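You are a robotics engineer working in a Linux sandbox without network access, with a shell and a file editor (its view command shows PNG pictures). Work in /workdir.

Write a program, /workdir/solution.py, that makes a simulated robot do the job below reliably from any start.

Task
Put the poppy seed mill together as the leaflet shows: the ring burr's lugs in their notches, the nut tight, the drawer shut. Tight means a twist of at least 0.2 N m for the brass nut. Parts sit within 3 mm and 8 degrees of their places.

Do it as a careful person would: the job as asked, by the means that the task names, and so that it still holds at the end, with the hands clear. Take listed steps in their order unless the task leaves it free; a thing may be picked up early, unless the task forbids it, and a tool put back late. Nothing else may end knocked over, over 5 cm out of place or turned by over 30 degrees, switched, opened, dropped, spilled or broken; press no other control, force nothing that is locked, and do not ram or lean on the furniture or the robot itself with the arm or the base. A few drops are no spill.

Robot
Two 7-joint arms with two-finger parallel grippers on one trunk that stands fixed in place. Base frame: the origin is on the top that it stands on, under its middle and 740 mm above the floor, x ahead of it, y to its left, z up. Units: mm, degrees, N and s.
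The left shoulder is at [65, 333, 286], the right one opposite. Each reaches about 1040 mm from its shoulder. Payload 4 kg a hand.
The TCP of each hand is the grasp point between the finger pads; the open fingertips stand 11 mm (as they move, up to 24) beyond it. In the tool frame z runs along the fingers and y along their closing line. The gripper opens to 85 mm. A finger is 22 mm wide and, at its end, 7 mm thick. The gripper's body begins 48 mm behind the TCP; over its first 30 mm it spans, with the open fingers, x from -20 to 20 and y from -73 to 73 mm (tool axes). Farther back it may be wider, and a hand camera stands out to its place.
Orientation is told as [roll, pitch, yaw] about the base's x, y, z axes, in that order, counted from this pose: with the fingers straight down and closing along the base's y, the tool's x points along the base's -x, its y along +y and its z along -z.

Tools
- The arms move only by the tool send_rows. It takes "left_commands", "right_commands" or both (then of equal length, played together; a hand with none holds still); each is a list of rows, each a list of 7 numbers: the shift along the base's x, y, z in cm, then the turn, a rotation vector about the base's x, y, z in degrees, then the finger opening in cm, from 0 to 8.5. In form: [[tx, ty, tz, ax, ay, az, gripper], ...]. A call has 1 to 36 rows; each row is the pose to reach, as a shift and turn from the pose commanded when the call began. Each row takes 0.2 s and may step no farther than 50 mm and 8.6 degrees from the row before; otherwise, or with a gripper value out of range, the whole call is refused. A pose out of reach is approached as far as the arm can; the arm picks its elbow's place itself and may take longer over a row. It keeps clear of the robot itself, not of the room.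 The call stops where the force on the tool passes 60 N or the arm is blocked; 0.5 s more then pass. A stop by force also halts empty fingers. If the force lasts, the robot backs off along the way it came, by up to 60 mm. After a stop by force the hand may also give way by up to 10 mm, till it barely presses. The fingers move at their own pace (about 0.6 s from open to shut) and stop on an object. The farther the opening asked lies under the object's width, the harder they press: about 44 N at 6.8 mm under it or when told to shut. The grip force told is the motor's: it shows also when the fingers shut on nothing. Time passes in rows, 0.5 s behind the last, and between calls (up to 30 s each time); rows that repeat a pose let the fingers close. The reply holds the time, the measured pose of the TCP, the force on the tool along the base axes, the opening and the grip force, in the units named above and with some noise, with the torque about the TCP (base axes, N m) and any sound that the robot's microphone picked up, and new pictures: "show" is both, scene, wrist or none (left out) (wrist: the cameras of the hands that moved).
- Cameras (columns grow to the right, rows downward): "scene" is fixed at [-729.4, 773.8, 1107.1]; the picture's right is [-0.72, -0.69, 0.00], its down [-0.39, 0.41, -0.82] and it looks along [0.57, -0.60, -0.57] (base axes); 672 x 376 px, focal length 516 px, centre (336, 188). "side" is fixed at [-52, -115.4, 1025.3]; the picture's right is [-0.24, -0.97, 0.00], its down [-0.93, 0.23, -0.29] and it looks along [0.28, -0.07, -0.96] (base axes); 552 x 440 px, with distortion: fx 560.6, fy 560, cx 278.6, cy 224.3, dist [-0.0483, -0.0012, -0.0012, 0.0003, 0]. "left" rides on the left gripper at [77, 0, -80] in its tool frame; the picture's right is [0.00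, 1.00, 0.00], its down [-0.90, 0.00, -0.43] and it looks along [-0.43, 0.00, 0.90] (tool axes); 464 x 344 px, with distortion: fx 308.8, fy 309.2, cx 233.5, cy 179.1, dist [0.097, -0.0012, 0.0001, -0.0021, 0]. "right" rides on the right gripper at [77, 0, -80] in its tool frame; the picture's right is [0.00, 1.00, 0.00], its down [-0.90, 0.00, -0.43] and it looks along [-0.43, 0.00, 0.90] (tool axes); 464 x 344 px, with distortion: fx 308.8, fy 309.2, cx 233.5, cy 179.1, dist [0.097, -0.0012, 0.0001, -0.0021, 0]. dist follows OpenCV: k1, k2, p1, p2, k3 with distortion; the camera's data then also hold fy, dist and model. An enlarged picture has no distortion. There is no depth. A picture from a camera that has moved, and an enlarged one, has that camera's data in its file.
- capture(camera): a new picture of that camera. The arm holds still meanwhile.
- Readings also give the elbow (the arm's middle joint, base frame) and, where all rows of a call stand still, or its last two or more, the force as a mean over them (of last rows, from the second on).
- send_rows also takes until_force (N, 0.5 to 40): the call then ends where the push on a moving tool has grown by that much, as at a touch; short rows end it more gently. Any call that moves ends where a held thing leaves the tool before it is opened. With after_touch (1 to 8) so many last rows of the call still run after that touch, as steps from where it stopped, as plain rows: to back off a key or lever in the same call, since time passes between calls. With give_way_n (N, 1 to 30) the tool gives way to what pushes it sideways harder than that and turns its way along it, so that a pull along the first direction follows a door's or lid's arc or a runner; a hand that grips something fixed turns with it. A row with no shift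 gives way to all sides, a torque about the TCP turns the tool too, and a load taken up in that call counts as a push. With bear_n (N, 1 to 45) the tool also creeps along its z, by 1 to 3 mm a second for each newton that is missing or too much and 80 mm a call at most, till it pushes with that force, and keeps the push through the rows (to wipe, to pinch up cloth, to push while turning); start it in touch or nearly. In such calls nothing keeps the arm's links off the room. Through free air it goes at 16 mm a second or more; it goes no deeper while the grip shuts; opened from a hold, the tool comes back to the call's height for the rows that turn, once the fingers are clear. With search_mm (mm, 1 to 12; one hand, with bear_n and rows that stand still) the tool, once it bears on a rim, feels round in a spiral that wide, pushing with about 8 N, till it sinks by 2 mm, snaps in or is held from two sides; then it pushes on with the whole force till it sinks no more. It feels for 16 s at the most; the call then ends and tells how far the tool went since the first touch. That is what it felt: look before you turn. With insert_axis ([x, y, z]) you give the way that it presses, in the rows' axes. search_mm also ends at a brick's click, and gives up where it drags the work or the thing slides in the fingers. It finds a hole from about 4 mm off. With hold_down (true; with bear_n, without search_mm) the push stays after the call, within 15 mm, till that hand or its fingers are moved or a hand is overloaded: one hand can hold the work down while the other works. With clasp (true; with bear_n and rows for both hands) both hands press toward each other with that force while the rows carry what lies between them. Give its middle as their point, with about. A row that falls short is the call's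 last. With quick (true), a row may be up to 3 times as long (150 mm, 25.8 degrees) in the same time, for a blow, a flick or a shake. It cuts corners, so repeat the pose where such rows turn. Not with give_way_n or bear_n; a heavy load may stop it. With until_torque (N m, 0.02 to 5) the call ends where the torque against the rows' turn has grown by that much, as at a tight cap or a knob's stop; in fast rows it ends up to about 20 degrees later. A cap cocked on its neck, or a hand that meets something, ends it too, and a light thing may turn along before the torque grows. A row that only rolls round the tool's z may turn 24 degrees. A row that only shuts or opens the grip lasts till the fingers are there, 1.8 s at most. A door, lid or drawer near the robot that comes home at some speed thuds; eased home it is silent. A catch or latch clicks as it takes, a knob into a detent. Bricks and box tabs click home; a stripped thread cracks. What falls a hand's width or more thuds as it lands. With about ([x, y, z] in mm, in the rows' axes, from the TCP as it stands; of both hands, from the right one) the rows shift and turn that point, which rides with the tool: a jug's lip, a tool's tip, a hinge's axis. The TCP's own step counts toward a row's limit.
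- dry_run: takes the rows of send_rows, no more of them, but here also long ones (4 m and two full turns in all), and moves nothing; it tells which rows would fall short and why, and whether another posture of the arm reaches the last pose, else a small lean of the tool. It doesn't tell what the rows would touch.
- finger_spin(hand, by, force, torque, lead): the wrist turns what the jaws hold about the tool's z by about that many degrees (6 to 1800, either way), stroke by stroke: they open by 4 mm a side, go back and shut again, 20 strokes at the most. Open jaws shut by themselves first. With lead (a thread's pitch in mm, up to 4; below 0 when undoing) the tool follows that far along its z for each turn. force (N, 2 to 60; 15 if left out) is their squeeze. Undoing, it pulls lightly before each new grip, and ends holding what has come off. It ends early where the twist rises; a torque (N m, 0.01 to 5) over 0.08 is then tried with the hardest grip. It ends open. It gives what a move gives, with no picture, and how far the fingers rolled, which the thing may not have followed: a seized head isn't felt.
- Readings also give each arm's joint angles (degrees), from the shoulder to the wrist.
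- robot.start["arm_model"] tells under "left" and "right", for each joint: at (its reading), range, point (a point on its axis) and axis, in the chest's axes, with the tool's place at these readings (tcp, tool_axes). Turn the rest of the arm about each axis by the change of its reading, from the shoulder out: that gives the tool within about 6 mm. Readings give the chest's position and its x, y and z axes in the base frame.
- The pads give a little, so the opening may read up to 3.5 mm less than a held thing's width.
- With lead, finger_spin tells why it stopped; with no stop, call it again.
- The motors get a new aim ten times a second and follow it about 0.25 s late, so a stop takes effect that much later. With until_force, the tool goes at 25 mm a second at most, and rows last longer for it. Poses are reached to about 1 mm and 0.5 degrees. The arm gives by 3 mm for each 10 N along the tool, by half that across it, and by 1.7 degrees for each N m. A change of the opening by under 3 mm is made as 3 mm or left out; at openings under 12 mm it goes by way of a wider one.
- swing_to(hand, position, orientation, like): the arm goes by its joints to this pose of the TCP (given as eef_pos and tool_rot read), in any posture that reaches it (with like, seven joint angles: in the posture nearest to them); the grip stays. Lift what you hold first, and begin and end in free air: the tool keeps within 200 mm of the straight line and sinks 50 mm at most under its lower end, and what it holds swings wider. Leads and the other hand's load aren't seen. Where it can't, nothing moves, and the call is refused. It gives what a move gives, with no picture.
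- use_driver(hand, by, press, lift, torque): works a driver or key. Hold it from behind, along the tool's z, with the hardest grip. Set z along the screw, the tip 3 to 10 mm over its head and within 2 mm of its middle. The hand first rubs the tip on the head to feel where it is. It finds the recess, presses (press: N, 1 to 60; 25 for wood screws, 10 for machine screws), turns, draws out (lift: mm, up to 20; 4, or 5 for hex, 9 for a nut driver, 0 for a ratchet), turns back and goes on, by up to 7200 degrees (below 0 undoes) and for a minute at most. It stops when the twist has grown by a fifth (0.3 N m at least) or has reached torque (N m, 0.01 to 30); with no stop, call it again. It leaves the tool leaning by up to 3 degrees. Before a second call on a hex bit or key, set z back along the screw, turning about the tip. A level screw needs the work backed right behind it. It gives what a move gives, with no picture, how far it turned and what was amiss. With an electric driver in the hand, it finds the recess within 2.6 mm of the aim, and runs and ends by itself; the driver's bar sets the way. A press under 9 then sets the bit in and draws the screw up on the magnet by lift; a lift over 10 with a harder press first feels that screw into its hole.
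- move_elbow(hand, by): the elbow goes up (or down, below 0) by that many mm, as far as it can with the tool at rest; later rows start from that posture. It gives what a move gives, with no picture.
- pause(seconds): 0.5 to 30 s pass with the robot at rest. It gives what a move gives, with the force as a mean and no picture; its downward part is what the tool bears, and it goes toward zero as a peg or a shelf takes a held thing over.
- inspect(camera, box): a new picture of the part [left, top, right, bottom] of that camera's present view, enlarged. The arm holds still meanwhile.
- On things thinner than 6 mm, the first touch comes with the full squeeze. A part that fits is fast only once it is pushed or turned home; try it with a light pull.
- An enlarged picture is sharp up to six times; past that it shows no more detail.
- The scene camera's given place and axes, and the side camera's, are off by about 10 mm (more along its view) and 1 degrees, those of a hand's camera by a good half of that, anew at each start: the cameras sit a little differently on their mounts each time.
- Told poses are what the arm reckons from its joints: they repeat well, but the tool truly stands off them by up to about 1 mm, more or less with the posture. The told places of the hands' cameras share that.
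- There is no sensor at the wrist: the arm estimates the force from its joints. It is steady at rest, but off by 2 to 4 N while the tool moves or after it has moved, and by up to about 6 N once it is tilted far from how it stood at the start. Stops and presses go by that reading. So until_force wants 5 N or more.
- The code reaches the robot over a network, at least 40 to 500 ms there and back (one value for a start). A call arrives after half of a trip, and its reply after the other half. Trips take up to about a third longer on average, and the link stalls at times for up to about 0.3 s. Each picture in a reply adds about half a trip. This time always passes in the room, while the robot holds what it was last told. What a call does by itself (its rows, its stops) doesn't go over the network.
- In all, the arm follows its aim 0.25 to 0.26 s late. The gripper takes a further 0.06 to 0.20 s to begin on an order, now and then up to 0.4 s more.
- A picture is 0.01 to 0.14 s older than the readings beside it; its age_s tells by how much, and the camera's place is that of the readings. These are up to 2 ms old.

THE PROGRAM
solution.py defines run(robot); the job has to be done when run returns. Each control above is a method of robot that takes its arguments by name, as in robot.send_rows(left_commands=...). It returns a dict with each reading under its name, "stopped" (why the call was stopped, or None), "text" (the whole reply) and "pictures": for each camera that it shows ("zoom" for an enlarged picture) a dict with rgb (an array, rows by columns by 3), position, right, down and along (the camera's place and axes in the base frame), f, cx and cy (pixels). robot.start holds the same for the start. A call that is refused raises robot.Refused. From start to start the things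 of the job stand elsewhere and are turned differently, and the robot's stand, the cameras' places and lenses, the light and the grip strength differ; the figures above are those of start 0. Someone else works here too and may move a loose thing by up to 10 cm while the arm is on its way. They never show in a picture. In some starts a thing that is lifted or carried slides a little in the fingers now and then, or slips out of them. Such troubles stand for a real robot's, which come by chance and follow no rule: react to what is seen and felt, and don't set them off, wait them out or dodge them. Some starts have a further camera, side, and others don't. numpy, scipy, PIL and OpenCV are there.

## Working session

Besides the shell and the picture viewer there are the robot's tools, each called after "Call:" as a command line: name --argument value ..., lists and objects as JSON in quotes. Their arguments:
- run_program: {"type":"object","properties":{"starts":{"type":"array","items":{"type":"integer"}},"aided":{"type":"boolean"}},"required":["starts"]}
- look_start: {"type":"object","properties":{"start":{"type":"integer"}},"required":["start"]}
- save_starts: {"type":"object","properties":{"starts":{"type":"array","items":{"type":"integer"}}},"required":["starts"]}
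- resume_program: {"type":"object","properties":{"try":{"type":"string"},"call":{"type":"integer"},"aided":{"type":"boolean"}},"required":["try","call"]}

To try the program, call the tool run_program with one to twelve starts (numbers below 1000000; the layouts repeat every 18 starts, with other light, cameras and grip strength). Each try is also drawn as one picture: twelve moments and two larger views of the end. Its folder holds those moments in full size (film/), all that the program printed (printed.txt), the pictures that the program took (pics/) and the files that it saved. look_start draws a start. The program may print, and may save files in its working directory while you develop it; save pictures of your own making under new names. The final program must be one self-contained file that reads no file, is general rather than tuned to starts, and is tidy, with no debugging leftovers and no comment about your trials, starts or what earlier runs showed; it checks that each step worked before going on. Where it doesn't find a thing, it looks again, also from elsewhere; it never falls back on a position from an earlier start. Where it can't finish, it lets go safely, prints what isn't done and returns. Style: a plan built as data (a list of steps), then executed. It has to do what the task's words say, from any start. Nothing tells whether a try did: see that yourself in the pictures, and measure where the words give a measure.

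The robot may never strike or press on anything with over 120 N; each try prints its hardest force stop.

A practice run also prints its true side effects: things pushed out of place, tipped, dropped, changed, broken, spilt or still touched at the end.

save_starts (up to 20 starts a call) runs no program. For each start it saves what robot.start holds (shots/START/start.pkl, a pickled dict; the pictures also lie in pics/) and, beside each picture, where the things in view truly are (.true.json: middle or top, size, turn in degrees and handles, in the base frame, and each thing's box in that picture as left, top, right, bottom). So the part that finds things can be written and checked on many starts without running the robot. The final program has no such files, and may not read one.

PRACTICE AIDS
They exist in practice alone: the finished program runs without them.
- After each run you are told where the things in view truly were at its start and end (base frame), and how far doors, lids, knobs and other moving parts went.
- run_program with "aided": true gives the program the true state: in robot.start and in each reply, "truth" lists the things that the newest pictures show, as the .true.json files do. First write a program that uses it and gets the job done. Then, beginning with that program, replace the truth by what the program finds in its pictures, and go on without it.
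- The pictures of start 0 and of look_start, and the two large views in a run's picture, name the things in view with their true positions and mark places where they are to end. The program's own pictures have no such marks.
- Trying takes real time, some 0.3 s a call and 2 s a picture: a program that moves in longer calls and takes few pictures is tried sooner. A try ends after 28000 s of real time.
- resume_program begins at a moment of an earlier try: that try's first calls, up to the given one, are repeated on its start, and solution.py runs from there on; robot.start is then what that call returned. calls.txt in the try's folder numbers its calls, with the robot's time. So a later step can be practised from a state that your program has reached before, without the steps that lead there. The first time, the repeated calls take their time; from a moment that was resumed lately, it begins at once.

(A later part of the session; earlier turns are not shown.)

View /workdir/v/a.png

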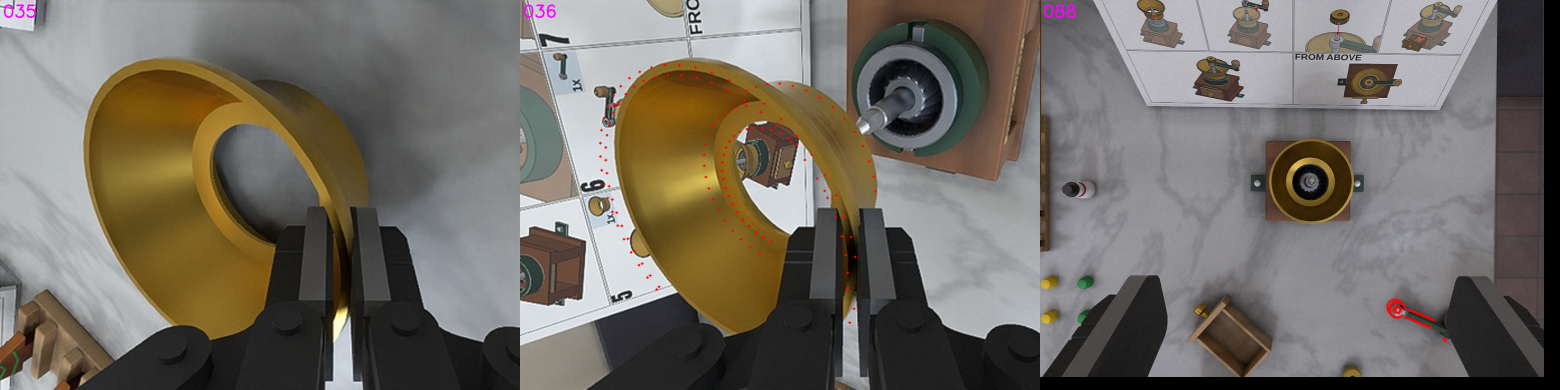

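```bash
cd /workdir && wc -l src/*.py && cat src/a_geometry.py src/b_shapes.py
```

```text
  151 src/a_geometry.py
  138 src/b_shapes.py
  360 src/c_vision.py
  158 src/d_arm.py
   81 src/e_world.py
  182 src/f_planner.py
  194 src/g_job.py
  267 src/h_work.py
   67 src/i_plan.py
 1598 total
"""Put the poppy seed mill together as its leaflet shows.

The hand cameras survey the table and are calibrated on the bare mill. PLAN (at the end of the
file) lists the leaflet's steps. For each part a planner picks an arm and a grasp that are clear of
everything, the part is measured on the table and again in the fingers, it is fitted with guarded
moves, and its seat is checked in a picture. Units are mm, degrees and N; poses are 4 x 4 matrices.
"""
from contextlib import suppress
from dataclasses import dataclass, field, replace
from functools import cached_property
from typing import Callable

import cv2
import numpy as np
from scipy.spatial import ConvexHull
from scipy.spatial.transform import Rotation


class Setback(Exception):
    """A step did not work out; it may be tried again."""


class DeadEnd(Setback):
    """A step did not work out, and trying again would not help."""


# ---------------------------------------------------------------------------------- geometry

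UP = np.array([0.0, 0.0, 1.0])


def frame(position=(0, 0, 0), rotation=np.eye(3)):
    pose = np.eye(4)
    pose[:3, :3], pose[:3, 3] = rotation, position
    return pose


def shift(x=0.0, y=0.0, z=0.0):
    return frame((x, y, z))


def turn(axis, degrees):
    return frame(rotation=Rotation.from_euler(axis, degrees, degrees=True).as_matrix())


def nudge(vector):
    """The pose given by a shift and a rotation vector."""
    return frame(vector[:3], Rotation.from_rotvec(vector[3:], degrees=True).as_matrix())


def moved(pose, offset):
    """The pose, or poses, shifted along the base axes."""
    result = np.array(pose)
    result[..., :3, 3] += offset
    return result


def carry(pose, points):
    """Points (..., n, 3) taken from the frame of a pose (..., 4, 4) to its parent frame."""
    return points @ np.swapaxes(pose[..., :3, :3], -1, -2) + pose[..., None, :3, 3]


def invert(pose):
    return np.linalg.inv(pose)


def heading(pose):
    return np.degrees(np.arctan2(pose[1, 0] - pose[0, 1], pose[0, 0] + pose[1, 1]))


def lean(pose):
    return np.degrees(np.arccos(np.clip(pose[2, 2], -1, 1)))


def unit(vectors):
    return vectors / np.maximum(np.linalg.norm(vectors, axis=-1, keepdims=True), 1e-9)


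FINGERS_DOWN = turn("y", 180)


class Solid:
    """A convex solid bounded by planes, or a convex (r, z) outline swept about an upright axis."""

    def __init__(self, normals, offsets, axis_x=None):
        self.normals, self.offsets, self.axis_x = np.array(normals), np.array(offsets), axis_x

    def distance(self, points):
        if self.axis_x is not None:
            radius = np.hypot(points[..., 0] - self.axis_x, points[..., 1])
            points = np.stack([radius, points[..., 2]], -1)
        gaps = points @ self.normals.T - self.offsets
        return np.linalg.norm(np.maximum(gaps, 0), axis=-1) + np.minimum(gaps.max(-1), 0)


def box(x, y, z):
    low, high = np.sort([x, y, z], axis=1).T
    return Solid(np.vstack([np.eye(3), -np.eye(3)]), np.r_[high, -low])


def lathe(outline, axis_x=0.0):
    """The outline's (r, z) corners run anticlockwise."""
    corners = np.array(outline, float)
    normals = unit((np.roll(corners, -1, 0) - corners)[:, ::-1] * [1, -1])
    return Solid(normals, (normals * corners).sum(1), axis_x)


def tube(inner, outer, bottom, top, axis_x=0.0):
    return lathe([(inner, bottom), (outer, bottom), (outer, top), (inner, top)], axis_x)


def rod(radius, bottom, top, axis_x=0.0):
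    return tube(-radius, radius, bottom, top, axis_x)


def distance_to(bodies, points):
    """Signed distance from points to the nearest of the bodies, each a (pose, solids) pair."""
    nearest = np.full(points.shape[:-1], np.inf)
    for pose, solids in bodies:
        local = (points - pose[:3, 3]) @ pose[:3, :3]
        for solid in solids:
            nearest = np.minimum(nearest, solid.distance(local))
    return nearest


def circle(radius, z, count=40, x=0.0, y=0.0):
    """Edge samples: rows of a point and its tangent."""
    angle = (np.arange(count) + 0.5) * 2 * np.pi / count
    cos, sin, zero = np.cos(angle), np.sin(angle), np.zeros(count)
    return np.c_[x + radius * cos, y + radius * sin, zero + z, -sin, cos, zero]


def lines(corners, count=8, closed=False):
    """Edge samples along a chain of corners, keeping off the corners themselves."""
    corners = np.array(corners, float)
    ends = np.roll(corners, -1, 0) if closed else corners[1:]
    share = np.linspace(0.15, 0.85, count)[:, None]
    return np.vstack([np.c_[a + share * (b - a), np.tile(unit(b - a), (count, 1))]
                      for a, b in zip(corners, ends)])


def rectangle(x, y, z, count=8):
    return lines([(x[0], y[0], z), (x[1], y[0], z), (x[1], y[1], z), (x[0], y[1], z)], count, True)


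def mirrored(edges, axis):
    """The edge samples together with their mirror image in x (0) or y (1)."""
    flip = np.ones(6)
    flip[[axis, axis + 3]] = -1
    return np.vstack([edges, edges * flip])


# ------------------------------------------------------------------------ the mill and its parts

@dataclass(eq=False)
class Shape:
    """A thing in its own frame: z up from its underside."""
    name: str
    size: float                     # radius about `middle` that takes in all of it
    middle: tuple
    solids: list
    face: np.ndarray                # edge samples of one level face, by which it is searched for
    edges: np.ndarray               # its other edge samples
    colours: list                   # (colour, edge samples on a patch that shows it)
    flanks: list = field(default_factory=list)   # cylinders (radius, bottom, top, axis x)
    period: float = 0.0             # the turn about z that leaves it alike; 0 if it is round
    face_period: float = 0.0        # the same for its face alone

    def outline(self, eye):
        """All edge samples, with the flanks as they show from the eye."""
        samples = [self.face, self.edges]
        for radius, bottom, top, x in self.flanks:
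            reach = max(np.hypot(eye[0] - x, eye[1]), 1e-6)
            if reach > 0.15 * abs(eye[2] - top) + radius:
                for side in (-1, 1):
                    angle = np.arctan2(eye[1], eye[0] - x) + side * np.arccos(radius / reach)
                    foot = (x + radius * np.cos(angle), radius * np.sin(angle))
                    samples.append(lines([(*foot, bottom), (*foot, top)], 6))
        return np.vstack(samples)

    @property
    def spins(self):
        """The turns about its z that leave it alike."""
        return np.array([turn("z", yaw) for yaw in np.arange(0, 360, self.period or 15)])

    def centre(self, pose):
        return carry(pose, np.array([self.middle]))[0]

    def turned_like(self, pose, model):
        """The pose that looks the same as this one and is turned most like the model."""
        yaw = heading(invert(pose) @ model)
        return pose @ turn("z", self.period * round(yaw / self.period) if self.period else yaw)


def notched(edges):
    return edges[np.abs(edges[:, 0]) > 6]


def polygon(apothem, z, sides):
    angle = (np.arange(sides) + 0.5) * 2 * np.pi / sides
    radius = apothem / np.cos(np.pi / sides)
    return lines(np.c_[radius * np.cos(angle), radius * np.sin(angle), np.full(sides, z)], 3, True)


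# The mill's x runs from its drawer opening to its back; the notches and bolts lie along its y.
DECK, HOUSING_TOP, SHOULDER, HEX_TOP, SHAFT_TIP = 58.0, 80.0, 128.0, 139.0, 154.0
CRANK_TOP, THREAD_START = 140.0, 146.0
SILL, OPENING_X, LEDGE_X = 8.0, -50.0, -54.0

MILL = Shape(
    "mill", 100, (0, 0, 70),
    solids=[box((OPENING_X, 54), (-54, 54), (0, DECK)), box((LEDGE_X, 60), (-60, 60), (0, SILL)),
            box((-12, 12), (-82, 82), (0, 5)), tube(29, 38, DECK, HOUSING_TOP),
            rod(6, DECK, SHOULDER), rod(4.6, SHOULDER, HEX_TOP), rod(3, HEX_TOP, SHAFT_TIP)],
    face=notched(np.vstack([circle(38, HOUSING_TOP, 56), circle(29.1, HOUSING_TOP, 48)])),
    edges=np.vstack(
        [rectangle((-50.1, 53.8), (-53.9, 53.9), DECK - 1.2, 10), circle(6, SHOULDER - 0.2, 16),
         circle(2, SHAFT_TIP, 8), circle(37.9, DECK + 0.4),
         mirrored(lines([(-12, 59, 2.3), (-12, 82, 2.3), (12, 82, 2.3), (12, 59, 2.3)], 6), 1),
         mirrored(mirrored(lines([(4.3, 29, HOUSING_TOP), (4.3, 38, HOUSING_TOP)], 3), 0), 1)]
        + [circle(3.5, DECK + 0.5, 10, 16.5 * np.cos(a), 16.5 * np.sin(a))
           for a in np.radians(np.arange(0, 360, 60))]),
    colours=[("green", notched(circle(33.5, HOUSING_TOP))),
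             ("wood", rectangle((-45, 45), (-45, 45), DECK))],
    flanks=[(6, 90, SHOULDER, 0), (3, HEX_TOP + 1, SHAFT_TIP - 1, 0)], period=180)

WASHER = Shape(
    "thrust washer", 13, (0, 0, 4), solids=[tube(6.4, 11.5, 0, 8)],
    face=np.vstack([circle(11.4, 7.8), circle(6.5, 7.8, 28)]), edges=circle(11.5, 0.5, 24),
    colours=[("white", circle(9, 8)), ("table", circle(17, 0))])

CONE = Shape(
    "cone burr", 24, (0, 0, 13),
    solids=[tube(6.4, 19.2, 0, 9), lathe([(6.4, 9), (19.2, 9), (11, 26), (6.4, 26)])],
    face=np.vstack([circle(10.8, 26), circle(6.6, 26, 32)]), edges=circle(19.2, 0.8, 24),
    colours=[("steel", circle(8.7, 26)), ("dim", circle(15.5, 16)), ("dark", circle(4, 26, 12))])

RING = Shape(
    "ring burr", 37, (0, 0, 17),
    solids=[tube(21.4, 28.5, 0, 34), box((28, 35.4), (-3.2, 3.2), (13.5, 20.5)),
            box((-35.4, -28), (-3.2, 3.2), (13.5, 20.5))],
    face=np.vstack([circle(28.3, 33.5, 48), circle(21.5, 33.5, 48)]),
    edges=np.vstack([circle(28.5, 0.5, 24), mirrored(np.vstack([
        lines([(29, -3.2, 20.2), (35.3, -3.2, 20.2), (35.3, 3.2, 20.2), (29, 3.2, 20.2)], 5),
        lines([(35.3, -3.2, 20), (35.3, -3.2, 13), (35.3, 3.2, 13), (35.3, 3.2, 20)], 3)]), 0)]),
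    colours=[("steel", circle(24.8, 34))], flanks=[(28.5, 1, 33, 0)], period=180)

FUNNEL = Shape(
    "brass funnel", 52, (0, 0, 20),
    solids=[tube(29, 33.2, 0, 13), tube(21.6, 33, 10, 12.8),
            lathe([(29.2, 12.8), (32.5, 12.8), (47, 40), (44.5, 40)])],
    face=np.vstack([circle(47, 40, 56), circle(44.5, 40, 56)]),
    edges=np.vstack([circle(29.2, 12.8), circle(21.6, 11.8), circle(33.2, 0.4)]),
    colours=[("brass", circle(38, 28.5)), ("brass", circle(45.7, 40))])

CRANK_ARM = 75.0
CRANK = Shape(
    "crank", 53, (37, 0, 18),
    solids=[tube(4.2, 11, 0, 12), box((10, CRANK_ARM + 6), (-6, 6), (0, 9.5)),
            rod(11, 12, 41, CRANK_ARM)],
    face=np.vstack([circle(11.1, 12, 32)[2:-2], mirrored(lines([(9, 5.9, 9.3), (64, 5.9, 9.3)], 20), 1)]),
    edges=np.vstack([polygon(4.1, 12, 6), circle(11.1, 0.3, 20)]),
    colours=[("green", lines([(10, 0, 9.5), (58, 0, 9.5)])), ("steel", circle(8, 12, 16)),
             ("wood", circle(4, 40.5, 8, CRANK_ARM))],
    flanks=[(10.9, 22, 33, CRANK_ARM)], period=360, face_period=360)

NUT = Shape(
    "brass nut", 16, (0, 0, 7), solids=[tube(3.2, 13, 0, 14)],
    face=np.vstack([circle(12.3, 14), circle(3.7, 14, 24)]), edges=circle(13.2, 4, 24),
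    colours=[("brass", circle(9.5, 14)), ("brass", circle(6, 14, 16))])

# The drawer's x runs from the back of its front plate to its rear wall; its knob is at -x.
DRAWER_LENGTH, KNOB_END, KNOB_Z = 88.0, -28.0, 19.5
DRAWER = Shape(
    "seed drawer", 70, (30, 0, 18),
    solids=[box((-8, 0), (-36, 36), (0, 37)), box((0, 88), (-29, 29), (0, 4)),
            box((0, 88), (25, 29), (0, 35)), box((0, 88), (-29, -25), (0, 35)),
            box((84, 88), (-29, 29), (0, 35)), box((KNOB_END, -19), (-7.5, 7.5), (12, 27))],
    face=np.vstack([lines([(0, -29, 34.9), (88.1, -29, 34.9), (88.1, 29, 34.9), (0, 29, 34.9)], 14),
                    lines([(0, -25.1, 34.9), (84.2, -25.1, 34.9), (84.2, 25.1, 34.9), (0, 25.1, 34.9)], 12),
                    lines([(-7.9, -40, 36.6), (-7.9, 40, 36.6)], 14),
                    lines([(0, -40, 36.6), (0, 40, 36.6)], 14)]),
    edges=mirrored(np.vstack([
        lines([(0, 29, 0.6), (88, 29, 0.6), (88, 29, 35)], 6),
        lines([(-7.9, 35.8, 0.6), (-7.9, 35.8, 36.6), (0, 35.8, 36.6), (0, 35.8, 0.6)], 4),
        lines([(-7.9, 0, 0.6), (-7.9, 35.8, 0.6)], 4), lines([(88, 0, 0.6), (88, 29, 0.6)], 4)]), 1),
    colours=[("brass", circle(2.5, 28, 8, -23.5)),
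             ("wood", rectangle((-4, 86), (-27, 27), 35))], period=360, face_period=360)
```

```bash
cd /workdir && cat src/c_vision.py
```

```text
# ------------------------------------------------------------------------------------ vision

LEAST_SWING = 2.0                   # a smaller swing in the fingers is within the error of one view


def sample(image, pixels):
    """Bilinear samples of an image at pixels (..., 2)."""
    flat = pixels.reshape(len(pixels), -1, 2).astype(np.float32)
    values = cv2.remap(image, flat, None, cv2.INTER_LINEAR, borderMode=cv2.BORDER_REPLICATE)
    return values.reshape(*pixels.shape[:-1], -1)


def edge_field(tones):
    """Edge directions as doubled angles, of length 1 on a clear edge and near 0 in the grain."""
    dx, dy = cv2.Scharr(tones, -1, 1, 0) / 32, cv2.Scharr(tones, -1, 0, 1) / 32
    xx, yy, xy = (dx * dx).sum(2), (dy * dy).sum(2), (dx * dy).sum(2)
    energy = xx + yy
    grain = 5 * np.median(energy[energy > 0]) + 2e-5 if energy.any() else 1.0
    return np.dstack([xx - yy, 2 * xy]) / (energy + grain)[..., None]


def doubled(normals):
    return np.stack([normals[..., 0] ** 2 - normals[..., 1] ** 2,
                     2 * normals[..., 0] * normals[..., 1]], -1)


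@dataclass
class Camera:
    """A hand camera: where it is told to sit on the tool, and how far it truly sits off that."""
    on_tool: np.ndarray
    error: np.ndarray = field(default_factory=lambda: np.zeros(6))
    calibrated: bool = False


def picture_pose(picture):
    axes = np.array([picture["right"], picture["down"], picture["along"]]).T
    return frame(picture["position"], Rotation.from_matrix(axes).as_matrix())


def stitched(tiles):
    """One picture made of overlapping enlargements from one place, evened out in exposure."""
    focal = tiles[0]["f"]
    spans = [(np.array([[0, 0], t["rgb"].shape[1::-1]]) - [t["cx"], t["cy"]]) * focal / t["f"]
             for t in tiles]
    low, high = np.min(spans, (0, 1)), np.max(spans, (0, 1))
    size = tuple(np.floor(high - low).astype(int))
    whole, filled = np.zeros((*size[::-1], 3), np.float32), np.zeros(size[::-1], bool)
    for tile, span in zip(tiles, spans):
        scale = focal / tile["f"]
        warp = np.c_[scale * np.eye(2), span[0] - low + (scale - 1) / 2]
        piece = cv2.warpAffine(tile["rgb"].astype(np.float32), warp, size,
                               borderMode=cv2.BORDER_REPLICATE)
        covers = cv2.warpAffine(np.ones(tile["rgb"].shape[:2], np.float32), warp, size) > 0.99
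        shared = covers & filled
        if shared.any():
            piece *= np.median((whole[shared] + 1) / (piece[shared] + 1), axis=0)
        whole[~filled] = piece[~filled]
        filled |= covers
    return {**tiles[0], "rgb": whole, "f": focal, "cx": -low[0], "cy": -low[1]}


class View:
    """An undistorted picture from a hand camera; `fingers` are the bodies that block it."""

    def __init__(self, picture, camera, fingers=()):
        self.rgb = np.asarray(picture["rgb"], np.float32)
        self.focal, self.centre = picture["f"], np.array([picture["cx"], picture["cy"]]) - 0.5
        self.told, self.camera, self.fingers = picture_pose(picture), camera, list(fingers)

    @property
    def pose(self):
        return self.told @ nudge(self.camera.error)

    @cached_property
    def logs(self):
        return np.log(cv2.GaussianBlur(self.rgb, (0, 0), 0.8) + 12)

    @cached_property
    def tones(self):
        """Brightness and three channels of colour, all free of the exposure."""
        light = self.logs.mean(2, keepdims=True)
        return np.dstack([light, 1.5 * (self.logs - light)])

    @cached_property
    def hues(self):
        """Redness, yellowness and brightness, with the colour cast of the greys taken out."""
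        hues = np.dstack([-np.diff(self.logs, axis=2), self.tones[..., 0]])
        pale = hues[::4, ::4].reshape(-1, 3)
        pale = pale[(np.abs(pale[:, :2]).max(1) < 0.16) & (pale[:, 2] >= np.median(pale[:, 2]))]
        if len(pale) > 200:
            hues[..., :2] -= np.median(pale[:, :2], axis=0)
        return hues

    @cached_property
    def field(self):
        return edge_field(self.tones)

    def project(self, points, pose=None):
        pose = self.pose if pose is None else pose
        local = (points - pose[:3, 3]) @ pose[:3, :3]
        return local[..., :2] / np.maximum(local[..., 2:], 1) * self.focal + self.centre

    def scale(self, point):
        """Pixels per mm at a point."""
        return self.focal / np.linalg.norm(point - self.pose[:3, 3])

    def frames(self, pixels):
        return ((pixels > 2) & (pixels < np.array(self.rgb.shape[1::-1]) - 3)).all(-1)

    def sees(self, points, bodies=()):
        """Which points lie in the picture, hidden neither by the bodies nor by the fingers."""
        rays = self.pose[:3, 3] - points
        near = points[:, None] + unit(rays)[:, None] * np.geomspace(0.8, 110, 50)[:, None]
        far = self.pose[:3, 3] - unit(rays)[:, None] * np.arange(70, 150, 4.0)[:, None]
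        beyond = np.arange(70, 150, 4.0) > np.linalg.norm(rays, axis=1)[:, None]
        return (self.frames(self.project(points)) & (distance_to(bodies, near).min(1) > -0.5)
                & ((distance_to(self.fingers, far) > 1.0) | beyond).all(1))

    def from_above(self, image, z, corner, size, step):
        """The image laid on the level z; pixel (i, j) lies at x, y = corner + step * (i, j)."""
        pose = self.pose
        lens = np.array([[self.focal, 0, self.centre[0]], [0, self.focal, self.centre[1]], [0, 0, 1]])
        plane = np.c_[[step, 0, 0], [0, step, 0], np.r_[corner, z] - pose[:3, 3]]
        warp = lens @ pose[:3, :3].T @ plane
        flags = cv2.INTER_LINEAR | cv2.WARP_INVERSE_MAP
        covered = cv2.warpPerspective(np.ones(image.shape[:2], np.uint8), warp, size,
                                      flags=cv2.WARP_INVERSE_MAP)
        return cv2.warpPerspective(image, warp, size, flags=flags, borderMode=cv2.BORDER_REPLICATE), covered

    def footprint(self, z):
        """The lowest and highest x, y that the picture shows on the level z."""
        pose, (height, width) = self.pose, self.rgb.shape[:2]
        corners = (np.array([[0, 0], [width, 0], [0, height], [width, height]]) - self.centre) / self.focal
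        rays = unit(np.c_[corners, np.ones(4)] @ pose[:3, :3].T)
        points = pose[:2, 3] + rays[:, :2] * (pose[2, 3] - z) / np.maximum(-rays[:, 2:], 0.35)
        return points.min(0), points.max(0)


def visible_edges(view, shape, pose, others=()):
    edges = shape.outline(carry(invert(pose), view.pose[None, :3, 3])[0])
    return edges[view.sees(carry(pose, edges[:, :3]), [(pose, shape.solids), *others])]


def edges_in_picture(view, edges, pose):
    """Pixels and unit normals of edge samples, for one pose or for many."""
    pixels = view.project(carry(pose, edges[:, :3]))
    along = view.project(carry(pose, edges[:, :3] + 0.1 * edges[:, 3:])) - pixels
    return pixels, unit(along[..., ::-1] * [1, -1])


def agreement(view, edges, poses, slack=0.3):
    """How well the picture shows the edges at each pose: 1 for all of them, 0 by chance."""
    if len(edges) < 12:
        return np.zeros(len(poses))
    pixels, normals = edges_in_picture(view, edges, poses)
    reach = max(0.5, slack * view.scale(poses[0, :3, 3]))
    found = [(sample(view.field, pixels + side * reach * normals) * doubled(normals)).sum(-1)
             for side in (-1, 0, 1)]
    return np.max(found, 0).mean(1)


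def match_edges(view, edges, pose, reach):
    """Look for each edge sample within reach (mm); gives the samples, pixels and normals found."""
    pixels, normals = edges_in_picture(view, edges, pose)
    span = max(2, round(reach * view.scale(pose[:3, 3])))
    across = np.arange(-span - 1, span + 1.1, 0.5)
    strip = (pixels[:, None, None] + normals[:, None, None] * across[:, None, None]
             + (normals[:, ::-1] * [1, -1])[:, None, None] * np.arange(-2, 3)[:, None])
    profile = sample(view.tones, strip).mean(2)
    slope = np.linalg.norm(profile[:, 2:] - profile[:, :-2], axis=2)
    before, peak, after, across = slope[:, :-2], slope[:, 1:-1], slope[:, 2:], across[2:-2]
    merit = ((peak > before) & (peak >= after)) * np.sqrt(peak) * np.exp(-0.8 * (across / span) ** 2)
    rows, best = np.arange(len(edges)), merit.argmax(1)
    before, peak, after = before[rows, best], peak[rows, best], after[rows, best]
    offset = across[best] + 0.25 * np.clip((before - after) / np.minimum(before - 2 * peak + after, -1e-6), -2, 2)
    good = (peak > 0.02) & (merit[rows, best] > 0)
    return edges[good], (pixels + offset[:, None] * normals)[good], normals[good]


def misfit(view, matches, pose, eye=None):
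    """Distances in mm from the matched samples to their edges in the picture."""
    edges, pixels, normals = matches
    return ((view.project(carry(pose, edges[:, :3]), eye) - pixels) * normals).sum(1) / view.scale(pose[:3, 3])


def solve(residuals, start, spread, tolerance):
    """Robust least squares; each unknown is expected within its spread of zero (0 fixes it)."""
    values, spread = np.array(start, float), np.asarray(spread, float)
    free = np.flatnonzero(spread)
    prior = (0.5 / spread[free]) ** 2
    for _ in range(3):
        errors = residuals(values)
        slopes = np.array([residuals(values + 1e-3 * step) - errors
                           for step in np.eye(len(values))[free]]) / 1e-3
        weighted = slopes / (1 + (errors / tolerance) ** 2)
        values[free] -= np.linalg.solve(weighted @ slopes.T + np.diag(prior),
                                        weighted @ errors + prior * values[free])
    return values


def refine(view, shape, pose, spread, reaches=(2.5, 1.5, 0.8, 0.5), about=None, others=(), start=None):
    """Fit a pose to the picture's edges by a nudge in the frame `about`; gives it and its score."""
    about = pose if about is None else about
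    rest, values = invert(about) @ pose, np.zeros(6) if start is None else start

    def nudged(vector):
        return about @ nudge(vector) @ rest

    for index, reach in enumerate(reaches):
        if index % 2 == 0:
            edges = visible_edges(view, shape, nudged(values), others)
        if len(edges) < 12:
            return pose, 0.0
        matches = match_edges(view, edges, nudged(values), reach)
        values = solve(lambda v: misfit(view, matches, nudged(v)), values, spread, reach / 4)
    return nudged(values), agreement(view, edges, nudged(values)[None])[0]


def has_colour(colour, red, yellow, light):
    """Test hues; light is the brightness relative to the table round about."""
    grey = (np.abs(red) < 0.13) & (yellow > -0.26) & (yellow < 0.15)
    return {"green": (red < -0.1) & (yellow > -0.08),
            "wood": (red > 0.09) & (yellow > 0.08) & (yellow < 2.2 * red + 0.1),
            "brass": (yellow > 0.22) & (red > -0.05) & (yellow > 1.5 * red),
            "steel": grey, "white": grey & (light > 0.03), "table": grey & (light > -0.33),
            "dim": grey & (light < -0.12), "dark": light < -0.45}[colour]


def colour_match(view, shape, pose, others=()):
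    """The least share of a colour patch that shows its colour."""
    around = view.project(carry(pose, circle(shape.size + 9, 0, 32, *shape.middle[:2])[:, :3]))
    table = np.percentile(sample(view.hues, around)[:, 2], 60)
    shares = []
    for colour, patch in shape.colours:
        points = carry(pose, patch[:, :3])
        points = points[view.sees(points + 0.3 * UP, [(pose, shape.solids), *others])]
        if len(points) >= 3:
            red, yellow, light = sample(view.hues, view.project(points)).T
            shares.append(has_colour(colour, red, yellow, light - table).mean())
    return min(shares, default=0.0)


def face_candidates(view, shape, z, count):
    """Scores and upright poses on the level z at which the shape's face best matches the picture."""
    level, step = z + np.median(shape.face[:, 2]), np.clip(shape.size / 40, 0.6, 1.2)
    low, high = view.footprint(level)
    half = int((np.abs(shape.face[:, :2] - shape.middle[:2]).max() * 1.45) / step) + 2
    size = tuple(((high - low) / step).astype(int) + 1)
    blur = max(0.3, 0.5 * step * view.scale(np.r_[(low + high) / 2, level]))
    tones, covered = view.from_above(cv2.GaussianBlur(view.tones, (0, 0), blur), level, low, size, step)
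    directions = cv2.GaussianBlur(edge_field(tones * covered[..., None]), (0, 0), 0.8)
    directions *= cv2.erode(covered, np.ones((5, 5)))[..., None]
    directions = cv2.copyMakeBorder(directions, *[half] * 4, cv2.BORDER_CONSTANT)

    def template(yaw):
        rotation, image = turn("z", yaw)[:2, :2], np.zeros((2 * half + 1, 2 * half + 1, 2), np.float32)
        spots = np.round((shape.face[:, :2] - shape.middle[:2]) @ rotation.T / step).astype(int) + half
        np.add.at(image, (spots[:, 1], spots[:, 0]), -doubled(shape.face[:, 3:5] @ rotation.T))
        return image / len(spots)

    poses = []
    for yaws in np.arange(0, 360, 4).reshape(3, -1) if shape.face_period else [[0]]:
        scores = np.array([cv2.matchTemplate(directions, template(yaw), cv2.TM_CCORR) for yaw in yaws])
        best = scores.max(0)
        for _ in range(count):
            _, score, _, (i, j) = cv2.minMaxLoc(best)
            if score < 0.2:
                break
            cv2.circle(best, (i, j), int(0.5 * shape.size / step), -1, -1)
            poses.append((score, shift(*(low + step * np.array([i, j])), z)
                          @ turn("z", yaws[scores[:, j, i].argmax()]) @ shift(-shape.middle[0])))
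    return poses


def best_heading(view, shape, pose, others=()):
    """The pose turned so that the details off its face match best."""
    poses = np.array([pose @ turn("z", yaw) for yaw in np.arange(0, shape.period, 1.5)])
    pixels, normals = edges_in_picture(view, shape.edges, poses)
    found = (sample(view.field, pixels) * doubled(normals)).sum(-1)
    for first in range(0, len(poses), 6):
        some = poses[min(first + 3, len(poses) - 1)]
        found[first:first + 6] *= view.sees(carry(some, shape.edges[:, :3]), [(some, shape.solids), *others])
    return poses[found.sum(1).argmax()]


def detect(view, shape, others=(), count=6):
    """Where the shape stands on the table: (pose, score), or None if the view does not show it."""
    spread = [20, 20, 0.1 if view.camera.calibrated else 15, 0, 0, 10 if shape.period else 0]
    face, found = replace(shape, edges=shape.edges[:0], flanks=[]), []
    levels = [0] if view.camera.calibrated else range(-30, 31, 6)
    candidates = [item for z in levels for item in face_candidates(view, shape, z, count)
                  if colour_match(view, shape, item[1], others) > 0.3]
    for _, pose in sorted(candidates, key=lambda item: -item[0])[:count]:
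        pose, _ = refine(view, face, pose, [*spread[:5], 10 if shape.face_period else 0], others=others)
        if shape.period and not shape.face_period:
            pose = best_heading(view, shape, pose, others)
        pose, score = refine(view, shape, pose, spread, (1.8, 1.2, 0.8, 0.5), others=others)
        shown = view.sees(carry(pose, shape.face[:, :3]), others).mean()
        colour = colour_match(view, shape, pose, others)
        if score > 0.45 and colour > 0.55 and shown > 0.4:
            found.append((pose, score * colour * (0.5 + 0.5 * shown)))
    return max(found, key=lambda item: item[1], default=None)


def follow_slide(view, shape, pose, pads, others):
    """The pose and score of a held part, which may have swung or crept between the pads."""
    def fitted(start, swing_doubt):
        return refine(view, shape, start, [1, 1, 0, 0.3, swing_doubt, 0.5], (2.0, 1.2, 0.8, 0.5),
                      about=pads, others=others)

    rest, swings = invert(pads) @ pose, np.arange(-20, 20.1, 1.0)
    poses = np.array([pads @ turn("y", swing) @ rest for swing in swings])
    scores = agreement(view, visible_edges(view, shape, pose, others), poses, 0.8)
    swung = fitted(poses[(scores - np.abs(swings) / 50).argmax()], 1.5)
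    return swung if lean(invert(pose) @ swung[0]) > LEAST_SWING else fitted(pose, 0)


def find_along(view, shape, poses, others):
    """The pose and score of a part that is at one of the poses, or near it."""
    def score(pose):
        return agreement(view, visible_edges(view, shape, pose, others), pose[None], 0.7)[0]

    pose = max(poses, key=score)
    if shape.period and not shape.face_period:
        pose = best_heading(view, shape, pose, others)
    pose, fit = refine(view, shape, pose, [1, 1, 1.5, 1.5, 3, 3 if shape.period else 0], others=others)
    return pose, fit * colour_match(view, replace(shape, colours=shape.colours[:1]), pose, others)


def leaflet_foot(views, mill):
    """The foot of the leaflet's easel in the mill's frame: the nearest long edge behind the mill."""
    edge = lines([(0, -150, 2), (0, 150, 2)], 60)
    for distance in np.arange(68, 140, 1.0):
        poses = np.array([mill @ shift(distance) @ turn("z", yaw) for yaw in np.arange(-8, 8.1, 0.5)])
        for view in views:
            shown = edge[view.sees(carry(mill @ shift(distance), edge[:, :3]), [(mill, MILL.solids)])]
            scores = agreement(view, shown, poses)
            if len(shown) > 30 and scores.max() > 0.65:
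                return invert(mill) @ poses[scores.argmax()]
    return None


def calibrate(sightings, mill, doubt):
    """Find a camera's mounting error and the mill's pose from (view, pose seen in it) pairs."""
    camera, mill = sightings[0][0].camera, moved(mill, -mill[2, 3] * UP)
    values, spread = np.r_[camera.error, np.zeros(6)], [6, 6, 12, 0.7, 0.7, 0.7, doubt, doubt, 0, 0, 0, 5]

    def residuals(vector):
        return np.concatenate([misfit(view, found, mill @ nudge(vector[6:]), view.told @ nudge(vector[:6]))
                               for (view, _), found in zip(sightings, matches)])

    for reach in (2.0, 1.5, 1.0, 0.6):
        matches = [match_edges(view, visible_edges(view, MILL, pose), pose, min(reach, 1.2))
                   for view, pose in sightings]
        values = solve(residuals, values, spread, 2 * reach if reach == 2 else reach / 4)
        camera.error = values[:6]
        sightings = [(view, mill @ nudge(values[6:])) for view, _ in sightings]
    return sightings[0][1], np.median(np.abs(residuals(values)))
```

```bash
cd /workdir && cat src/d_arm.py src/e_world.py
```

```text
# -------------------------------------------------------------------------------------- arms

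WIDE_OPEN = 85.0


def fingertips(opening):
    """How far the fingertips stand beyond the TCP; they swing on 57 mm links."""
    return 24.2 - 57.15 + np.sqrt(57.15 ** 2 - (opening / 2 - 6) ** 2)


def finger_solids(opening):
    tip, gap = fingertips(opening), opening / 2
    return [solid for side in (-1, 1) for solid in (
        box((-11.5, 11.5), (side * gap, side * (gap + 9)), (tip - 16, tip + 0.5)),
        box((-13, 13), (side * gap, side * (gap + 15)), (tip - 38, tip - 16)),
        box((-20, 20), (side * gap, side * (gap + 28)), (tip - 70, tip - 38)))]


class Chain:
    """An arm's kinematics, with its elbow kept up in the plane of shoulder and wrist."""
    FREE = [0, 1, 3, 4, 5, 6]

    def __init__(self, model, chest):
        self.rest, self.limits = np.array(model["at"]), np.array(model["range"])
        self.axes, self.points = unit(np.array(model["axis"])), np.array(model["point"]) + chest
        self.tool = frame(np.array(model["tcp"]) + chest, np.array(model["tool_axes"]).T)
        self.roll_sense = np.sign(self.axes[6] @ self.tool[:3, 2])

    def forward(self, joints):
        """The tool's poses, and each joint's point and axis, for joint angles (n, 7)."""
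        links, points, axes = np.tile(np.eye(4), (len(joints), 1, 1)), [], []
        for angle, point, axis in zip(np.radians(joints - self.rest).T, self.points, self.axes):
            points.append(links[:, :3, :3] @ point + links[:, :3, 3])
            axes.append(links[:, :3, :3] @ axis)
            links[:, :3, :3] = links[:, :3, :3] @ Rotation.from_rotvec(angle[:, None] * axis).as_matrix()
            links[:, :3, 3] = points[-1] - links[:, :3, :3] @ point
        return links @ self.tool, np.stack(points, 1), np.stack(axes, 1)

    def inverse(self, poses):
        """Joint angles for tool poses, and how far within their limits (below 0: out of reach)."""
        wrist = poses[:, :3, 3] - 310 * poses[:, :3, 2] - self.points[0]
        joints = np.tile([0, 25, 0, 90, 0, 65, 0.0], (len(poses), 1))
        joints[:, 0] = self.axes[0, 2] * np.degrees(np.arctan2(wrist[:, 1], wrist[:, 0]))
        twist = (invert(self.forward(joints)[0]) @ poses).transpose(1, 2, 0)
        joints[:, 6] = heading(twist) * self.roll_sense
        for _ in range(14):
            tools, points, axes = self.forward(joints)
            turns = Rotation.from_matrix(poses[:, :3, :3] @ tools[:, :3, :3].transpose(0, 2, 1))
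            error = np.hstack([(poses - tools)[:, :3, 3] / 300, turns.as_rotvec()])
            slopes = np.dstack([np.cross(axes, tools[:, None, :3, 3] - points) / 300, axes])[:, self.FREE]
            step = np.linalg.solve(slopes @ slopes.transpose(0, 2, 1) + 1e-3 * np.eye(6),
                                   slopes @ error[..., None])[..., 0]
            joints[:, self.FREE] += np.degrees(step / np.maximum(1, 2 * np.abs(step).max(1, keepdims=True)))
            joints[:, 3] = joints[:, 3].clip(5, 170)
        joints = (joints + 180) % 360 - 180
        margin = np.minimum(joints - self.limits[:, 0], self.limits[:, 1] - joints).min(1)
        return joints, np.where(np.linalg.norm(error, axis=1) < 3e-3, margin, -99)


class Arm:
    """One arm with its gripper and camera."""

    def __init__(self, robot, side):
        self.robot, self.side = robot, side
        self.chain = Chain(robot.start["arm_model"][side], np.array(robot.start["chest position"]))
        self.read(robot.start)
        self.opening, self.lens = min(self.width, WIDE_OPEN), robot.start["pictures"][side]
        self.camera = Camera(invert(self.pose) @ picture_pose(self.lens))

    def read(self, reply):
        rotation = Rotation.from_euler("xyz", reply[f"{self.side}_tool_rot"], degrees=True)
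        self.pose = frame(reply[f"{self.side}_eef_pos"], rotation.as_matrix()) @ FINGERS_DOWN
        self.joints = np.array(reply[f"{self.side}_joint angles"])
        self.force = np.array(reply[f"{self.side}_contact_force"])
        self.width = reply[f"{self.side}_grip_width"]
        return reply

    def swing(self, joints):
        """Go to joint angles in free air, in legs short enough to need no detour."""
        poses = self.chain.forward(np.linspace(self.joints, joints, 13))[0]
        path = poses[:, :3, 3]
        chord = np.linspace(path[0], path[-1], 13)
        if np.linalg.norm(path - chord, axis=1).max() > 130 or path[:, 2].min() < chord[:, 2].min() - 30:
            self.swing((self.joints + joints) / 2)
            return self.swing(joints)
        angles = Rotation.from_matrix((poses[-1] @ FINGERS_DOWN)[:3, :3]).as_euler("xyz", degrees=True)
        reply = self.read(self.robot.swing_to(hand=self.side, position=path[-1].tolist(),
                                              orientation=angles.tolist(), like=joints.tolist()))
        if reply["stopped"]:
            raise Setback(f"the {self.side} arm was stopped: {reply['stopped']}")

    def send(self, steps, **options):
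        """Run rows given as shifts in mm and turns; gives why they were stopped, if they were."""
        rows = [[*(step[:3] / 10).tolist(), *step[3:].tolist(), self.opening / 10]
                for step in np.asarray(steps, float)]
        return self.read(self.robot.send_rows(**{f"{self.side}_commands": rows}, **options))["stopped"]

    def move(self, offset, spin=(0, 0, 0), pace=25.0, **options):
        """Shift and turn the tool in a straight line, by at most `pace` mm a row."""
        count = int(max(min(np.linalg.norm(offset) / pace, 34), np.linalg.norm(spin) / 6)) + 1
        return self.send(np.outer(np.arange(1, count + 1) / count, np.r_[offset, spin]), **options)

    def go(self, pose, pace=25.0, **options):
        spin = Rotation.from_matrix(pose[:3, :3] @ self.pose[:3, :3].T).as_rotvec(degrees=True)
        return self.move((pose - self.pose)[:3, 3], spin, pace, **options)

    def reach(self, pose):
        """Go to a pose in free air."""
        stopped = self.go(pose)
        if stopped:
            raise Setback(f"the {self.side} arm was stopped: {stopped}")

    def settle(self, pose):
        """Go to a pose in free air, and take up what the arm falls short of it."""
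        for _ in range(3):
            self.reach(pose)
            if np.abs(pose - self.pose)[:3, 3].max() < 0.25:
                return

    def grip(self, opening):
        self.opening = float(np.clip(opening, 0, WIDE_OPEN))
        self.send(np.zeros((2, 6)))

    def view(self, picture):
        return View(picture, self.camera, [(self.pose, finger_solids(self.width))])

    def enlarge(self, corners):
        return self.robot.inspect(camera=self.side, box=[float(c) for c in corners])["pictures"]["zoom"]

    def look(self, point, radius):
        """An enlarged view of what lies within a radius of a point."""
        eye = self.pose @ self.camera.on_tool @ nudge(self.camera.error)
        x, y, z = carry(invert(eye), point[None])[0]
        size = np.array(self.lens["rgb"].shape[1::-1])
        half = size * np.clip(self.lens["f"] * radius / z / size[1], 1 / 12, 1 / 2)
        middle = np.array([self.lens["cx"], self.lens["cy"]]) + self.lens["f"] * np.array([x, y]) / z
        middle = np.clip(middle, half, size - half)
        return self.view(self.enlarge([*(middle - half), *(middle + half)]))

    def look_round(self):
        """The camera's whole view at twice its resolution."""
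        size = np.array(self.lens["rgb"].shape[1::-1])
        tile = size // 2 + 6
        corners = [(size - tile) * [i, j] for j in (0, 1) for i in (0, 1)]
        return self.view(stitched([self.enlarge([*corner, *(corner + tile)]) for corner in corners]))

    def eye_on(self, point, distance, slant, spin=0.0, bearing=None):
        """The tool pose at which the camera looks at a point from a distance.

        The hand slants back from the bearing (its shoulder's to the point, if left out). With no
        spin about its own axis its camera is outermost, and looks straight down at a slant of 25.
        """
        if bearing is None:
            bearing = np.degrees(np.arctan2(*(point - self.chain.points[0])[1::-1]))
        pose = turn("z", bearing) @ turn("y", -slant) @ turn("z", 180 + spin) @ FINGERS_DOWN
        return moved(pose, point - carry(pose @ self.camera.on_tool, distance * UP[None])[0])


# ------------------------------------------------------------------------------- obstacles

def hand_spheres(opening):
    """The hand as spheres (x, y, z, radius) in the tool frame."""
    tip, gap = fingertips(opening), opening / 2
    pads = [(x, gap + 3.5, tip - 3.5, 3.5) for x in (-8.5, -3, 3, 8.5)]
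    pads += [(x, gap + r, tip - back, r) for back, r in ((11, 5), (21, 6), (31, 7)) for x in (r - 12, 12 - r)]
    links = [(x, y, z, r) for x in (-7, 7) for y, z, r in (
        (gap + 16, tip - 50, 13), (gap / 2 + 33, tip / 2 - 62, 13), (min(gap + 35, 58), -76, 15))]
    links += [(0, 24, -68, 20), (0, 24, -92, 20), (78, 12, -94, 21), (55, 28, -149, 24)]
    middle = [(0, 0, -67, 20), (0, 0, -120, 39), (0, 0, -160, 42), (0, 0, -210, 47), (0, 0, -260, 47),
              (-44, 0, -98, 21), (48, 0, -105, 16), (55, 0, -149, 24)]
    flip = [1, -1, 1, 1]
    return np.vstack([pads, np.multiply(pads, flip), links, np.multiply(links, flip), middle])


TRANSIT = 240.0
PARKING = {"left": (300, 570, 400), "right": (230, -625, 400)}
TRUNK = [(shift(), [rod(50, 0, 45), rod(30, 0, 105), box((-110, 75), (-27, 27), (88, 105))]),
         (shift(-6, 0, 105) @ turn("y", -13), [rod(24, 0, 700)])]
UPPER_ARMS = {"left": (shift(60, 330), [rod(52, 0, 760)]), "right": (shift(60, -330), [rod(52, 0, 760)])}
EASEL = [Solid([(-0.82, 0, 0.57), UP, (-1, 0, 0), (0, 1, 0), (0, -1, 0)], [4, 270, 4, 250, 250])]


def clearance(bodies, poses, spheres):
    """The least gap between spheres that ride on each pose and the bodies."""
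    return (distance_to(bodies, carry(poses, spheres[:, :3])) - spheres[:, 3]).min(-1)


def postures(arm, poses):
    """Joint angles for tool poses, and the play left to the joints' ends and to the robot's body."""
    joints, margin = arm.chain.inverse(poses)
    links = arm.chain.forward(joints)[1][:, 2:6]
    links = np.hstack([links, (links[:, 1:] + links[:, :-1]) / 2])
    body = TRUNK + [upper_arm for side, upper_arm in UPPER_ARMS.items() if side != arm.side]
    return joints, np.minimum(margin, (distance_to(body, links).min(1) - 64) / 1.2)


def raised(poses):
    """The poses lifted to the transit height, where they lie below it."""
    return moved(poses, np.maximum(TRANSIT - poses[..., 2, 3:], 0) * UP)


@dataclass
class Bench:
    """What is known to stand on the table. The easel and fitted parts are in the mill's frame."""
    mill: np.ndarray = None
    easel: np.ndarray = field(default_factory=lambda: shift(78))
    loose: dict = field(default_factory=dict)
    fitted: dict = field(default_factory=dict)
    work_area: np.ndarray = None    # the hull of where the job's things stood: a, b, c of its sides

    def with_loose(self, shape, pose):
        return replace(self, loose={**self.loose, shape: pose})

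    def with_fitted(self, parts):
        fitted = self.fitted | {part.shape: part.seat for part in parts}
        return replace(self, fitted=fitted,
                       loose={shape: pose for shape, pose in self.loose.items() if shape not in fitted})

    def mark_work_area(self):
        rims = [carry(pose, circle(0.8 * shape.size, 0, 12, *shape.middle[:2])[:, :3])
                for shape, pose in {MILL: self.mill, **self.loose}.items()]
        self.work_area = ConvexHull(np.vstack(rims)[:, :2]).equations

    def beyond_work_area(self, points):
        """How far points lie outside the work area, where other things may stand."""
        return (points[..., :2] @ self.work_area[:, :2].T + self.work_area[:, 2]).max(-1)

    def things(self, but=None):
        placed = {} if self.mill is None else {MILL: self.mill}
        placed |= self.loose | {shape: self.mill @ seat for shape, seat in self.fitted.items()}
        return [(pose, shape.solids) for shape, pose in placed.items() if shape is not but]

    def obstacles(self, arm, but=None):
        parked = [(shift(x, y, z), [rod(110, -30, 500)]) for side, (x, y, z) in PARKING.items()
                  if side != arm.side]
        behind = [] if self.mill is None else [(self.mill @ self.easel, EASEL)]
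        return [*self.things(but), *TRUNK, *UPPER_ARMS.values(), *parked, *behind]
```

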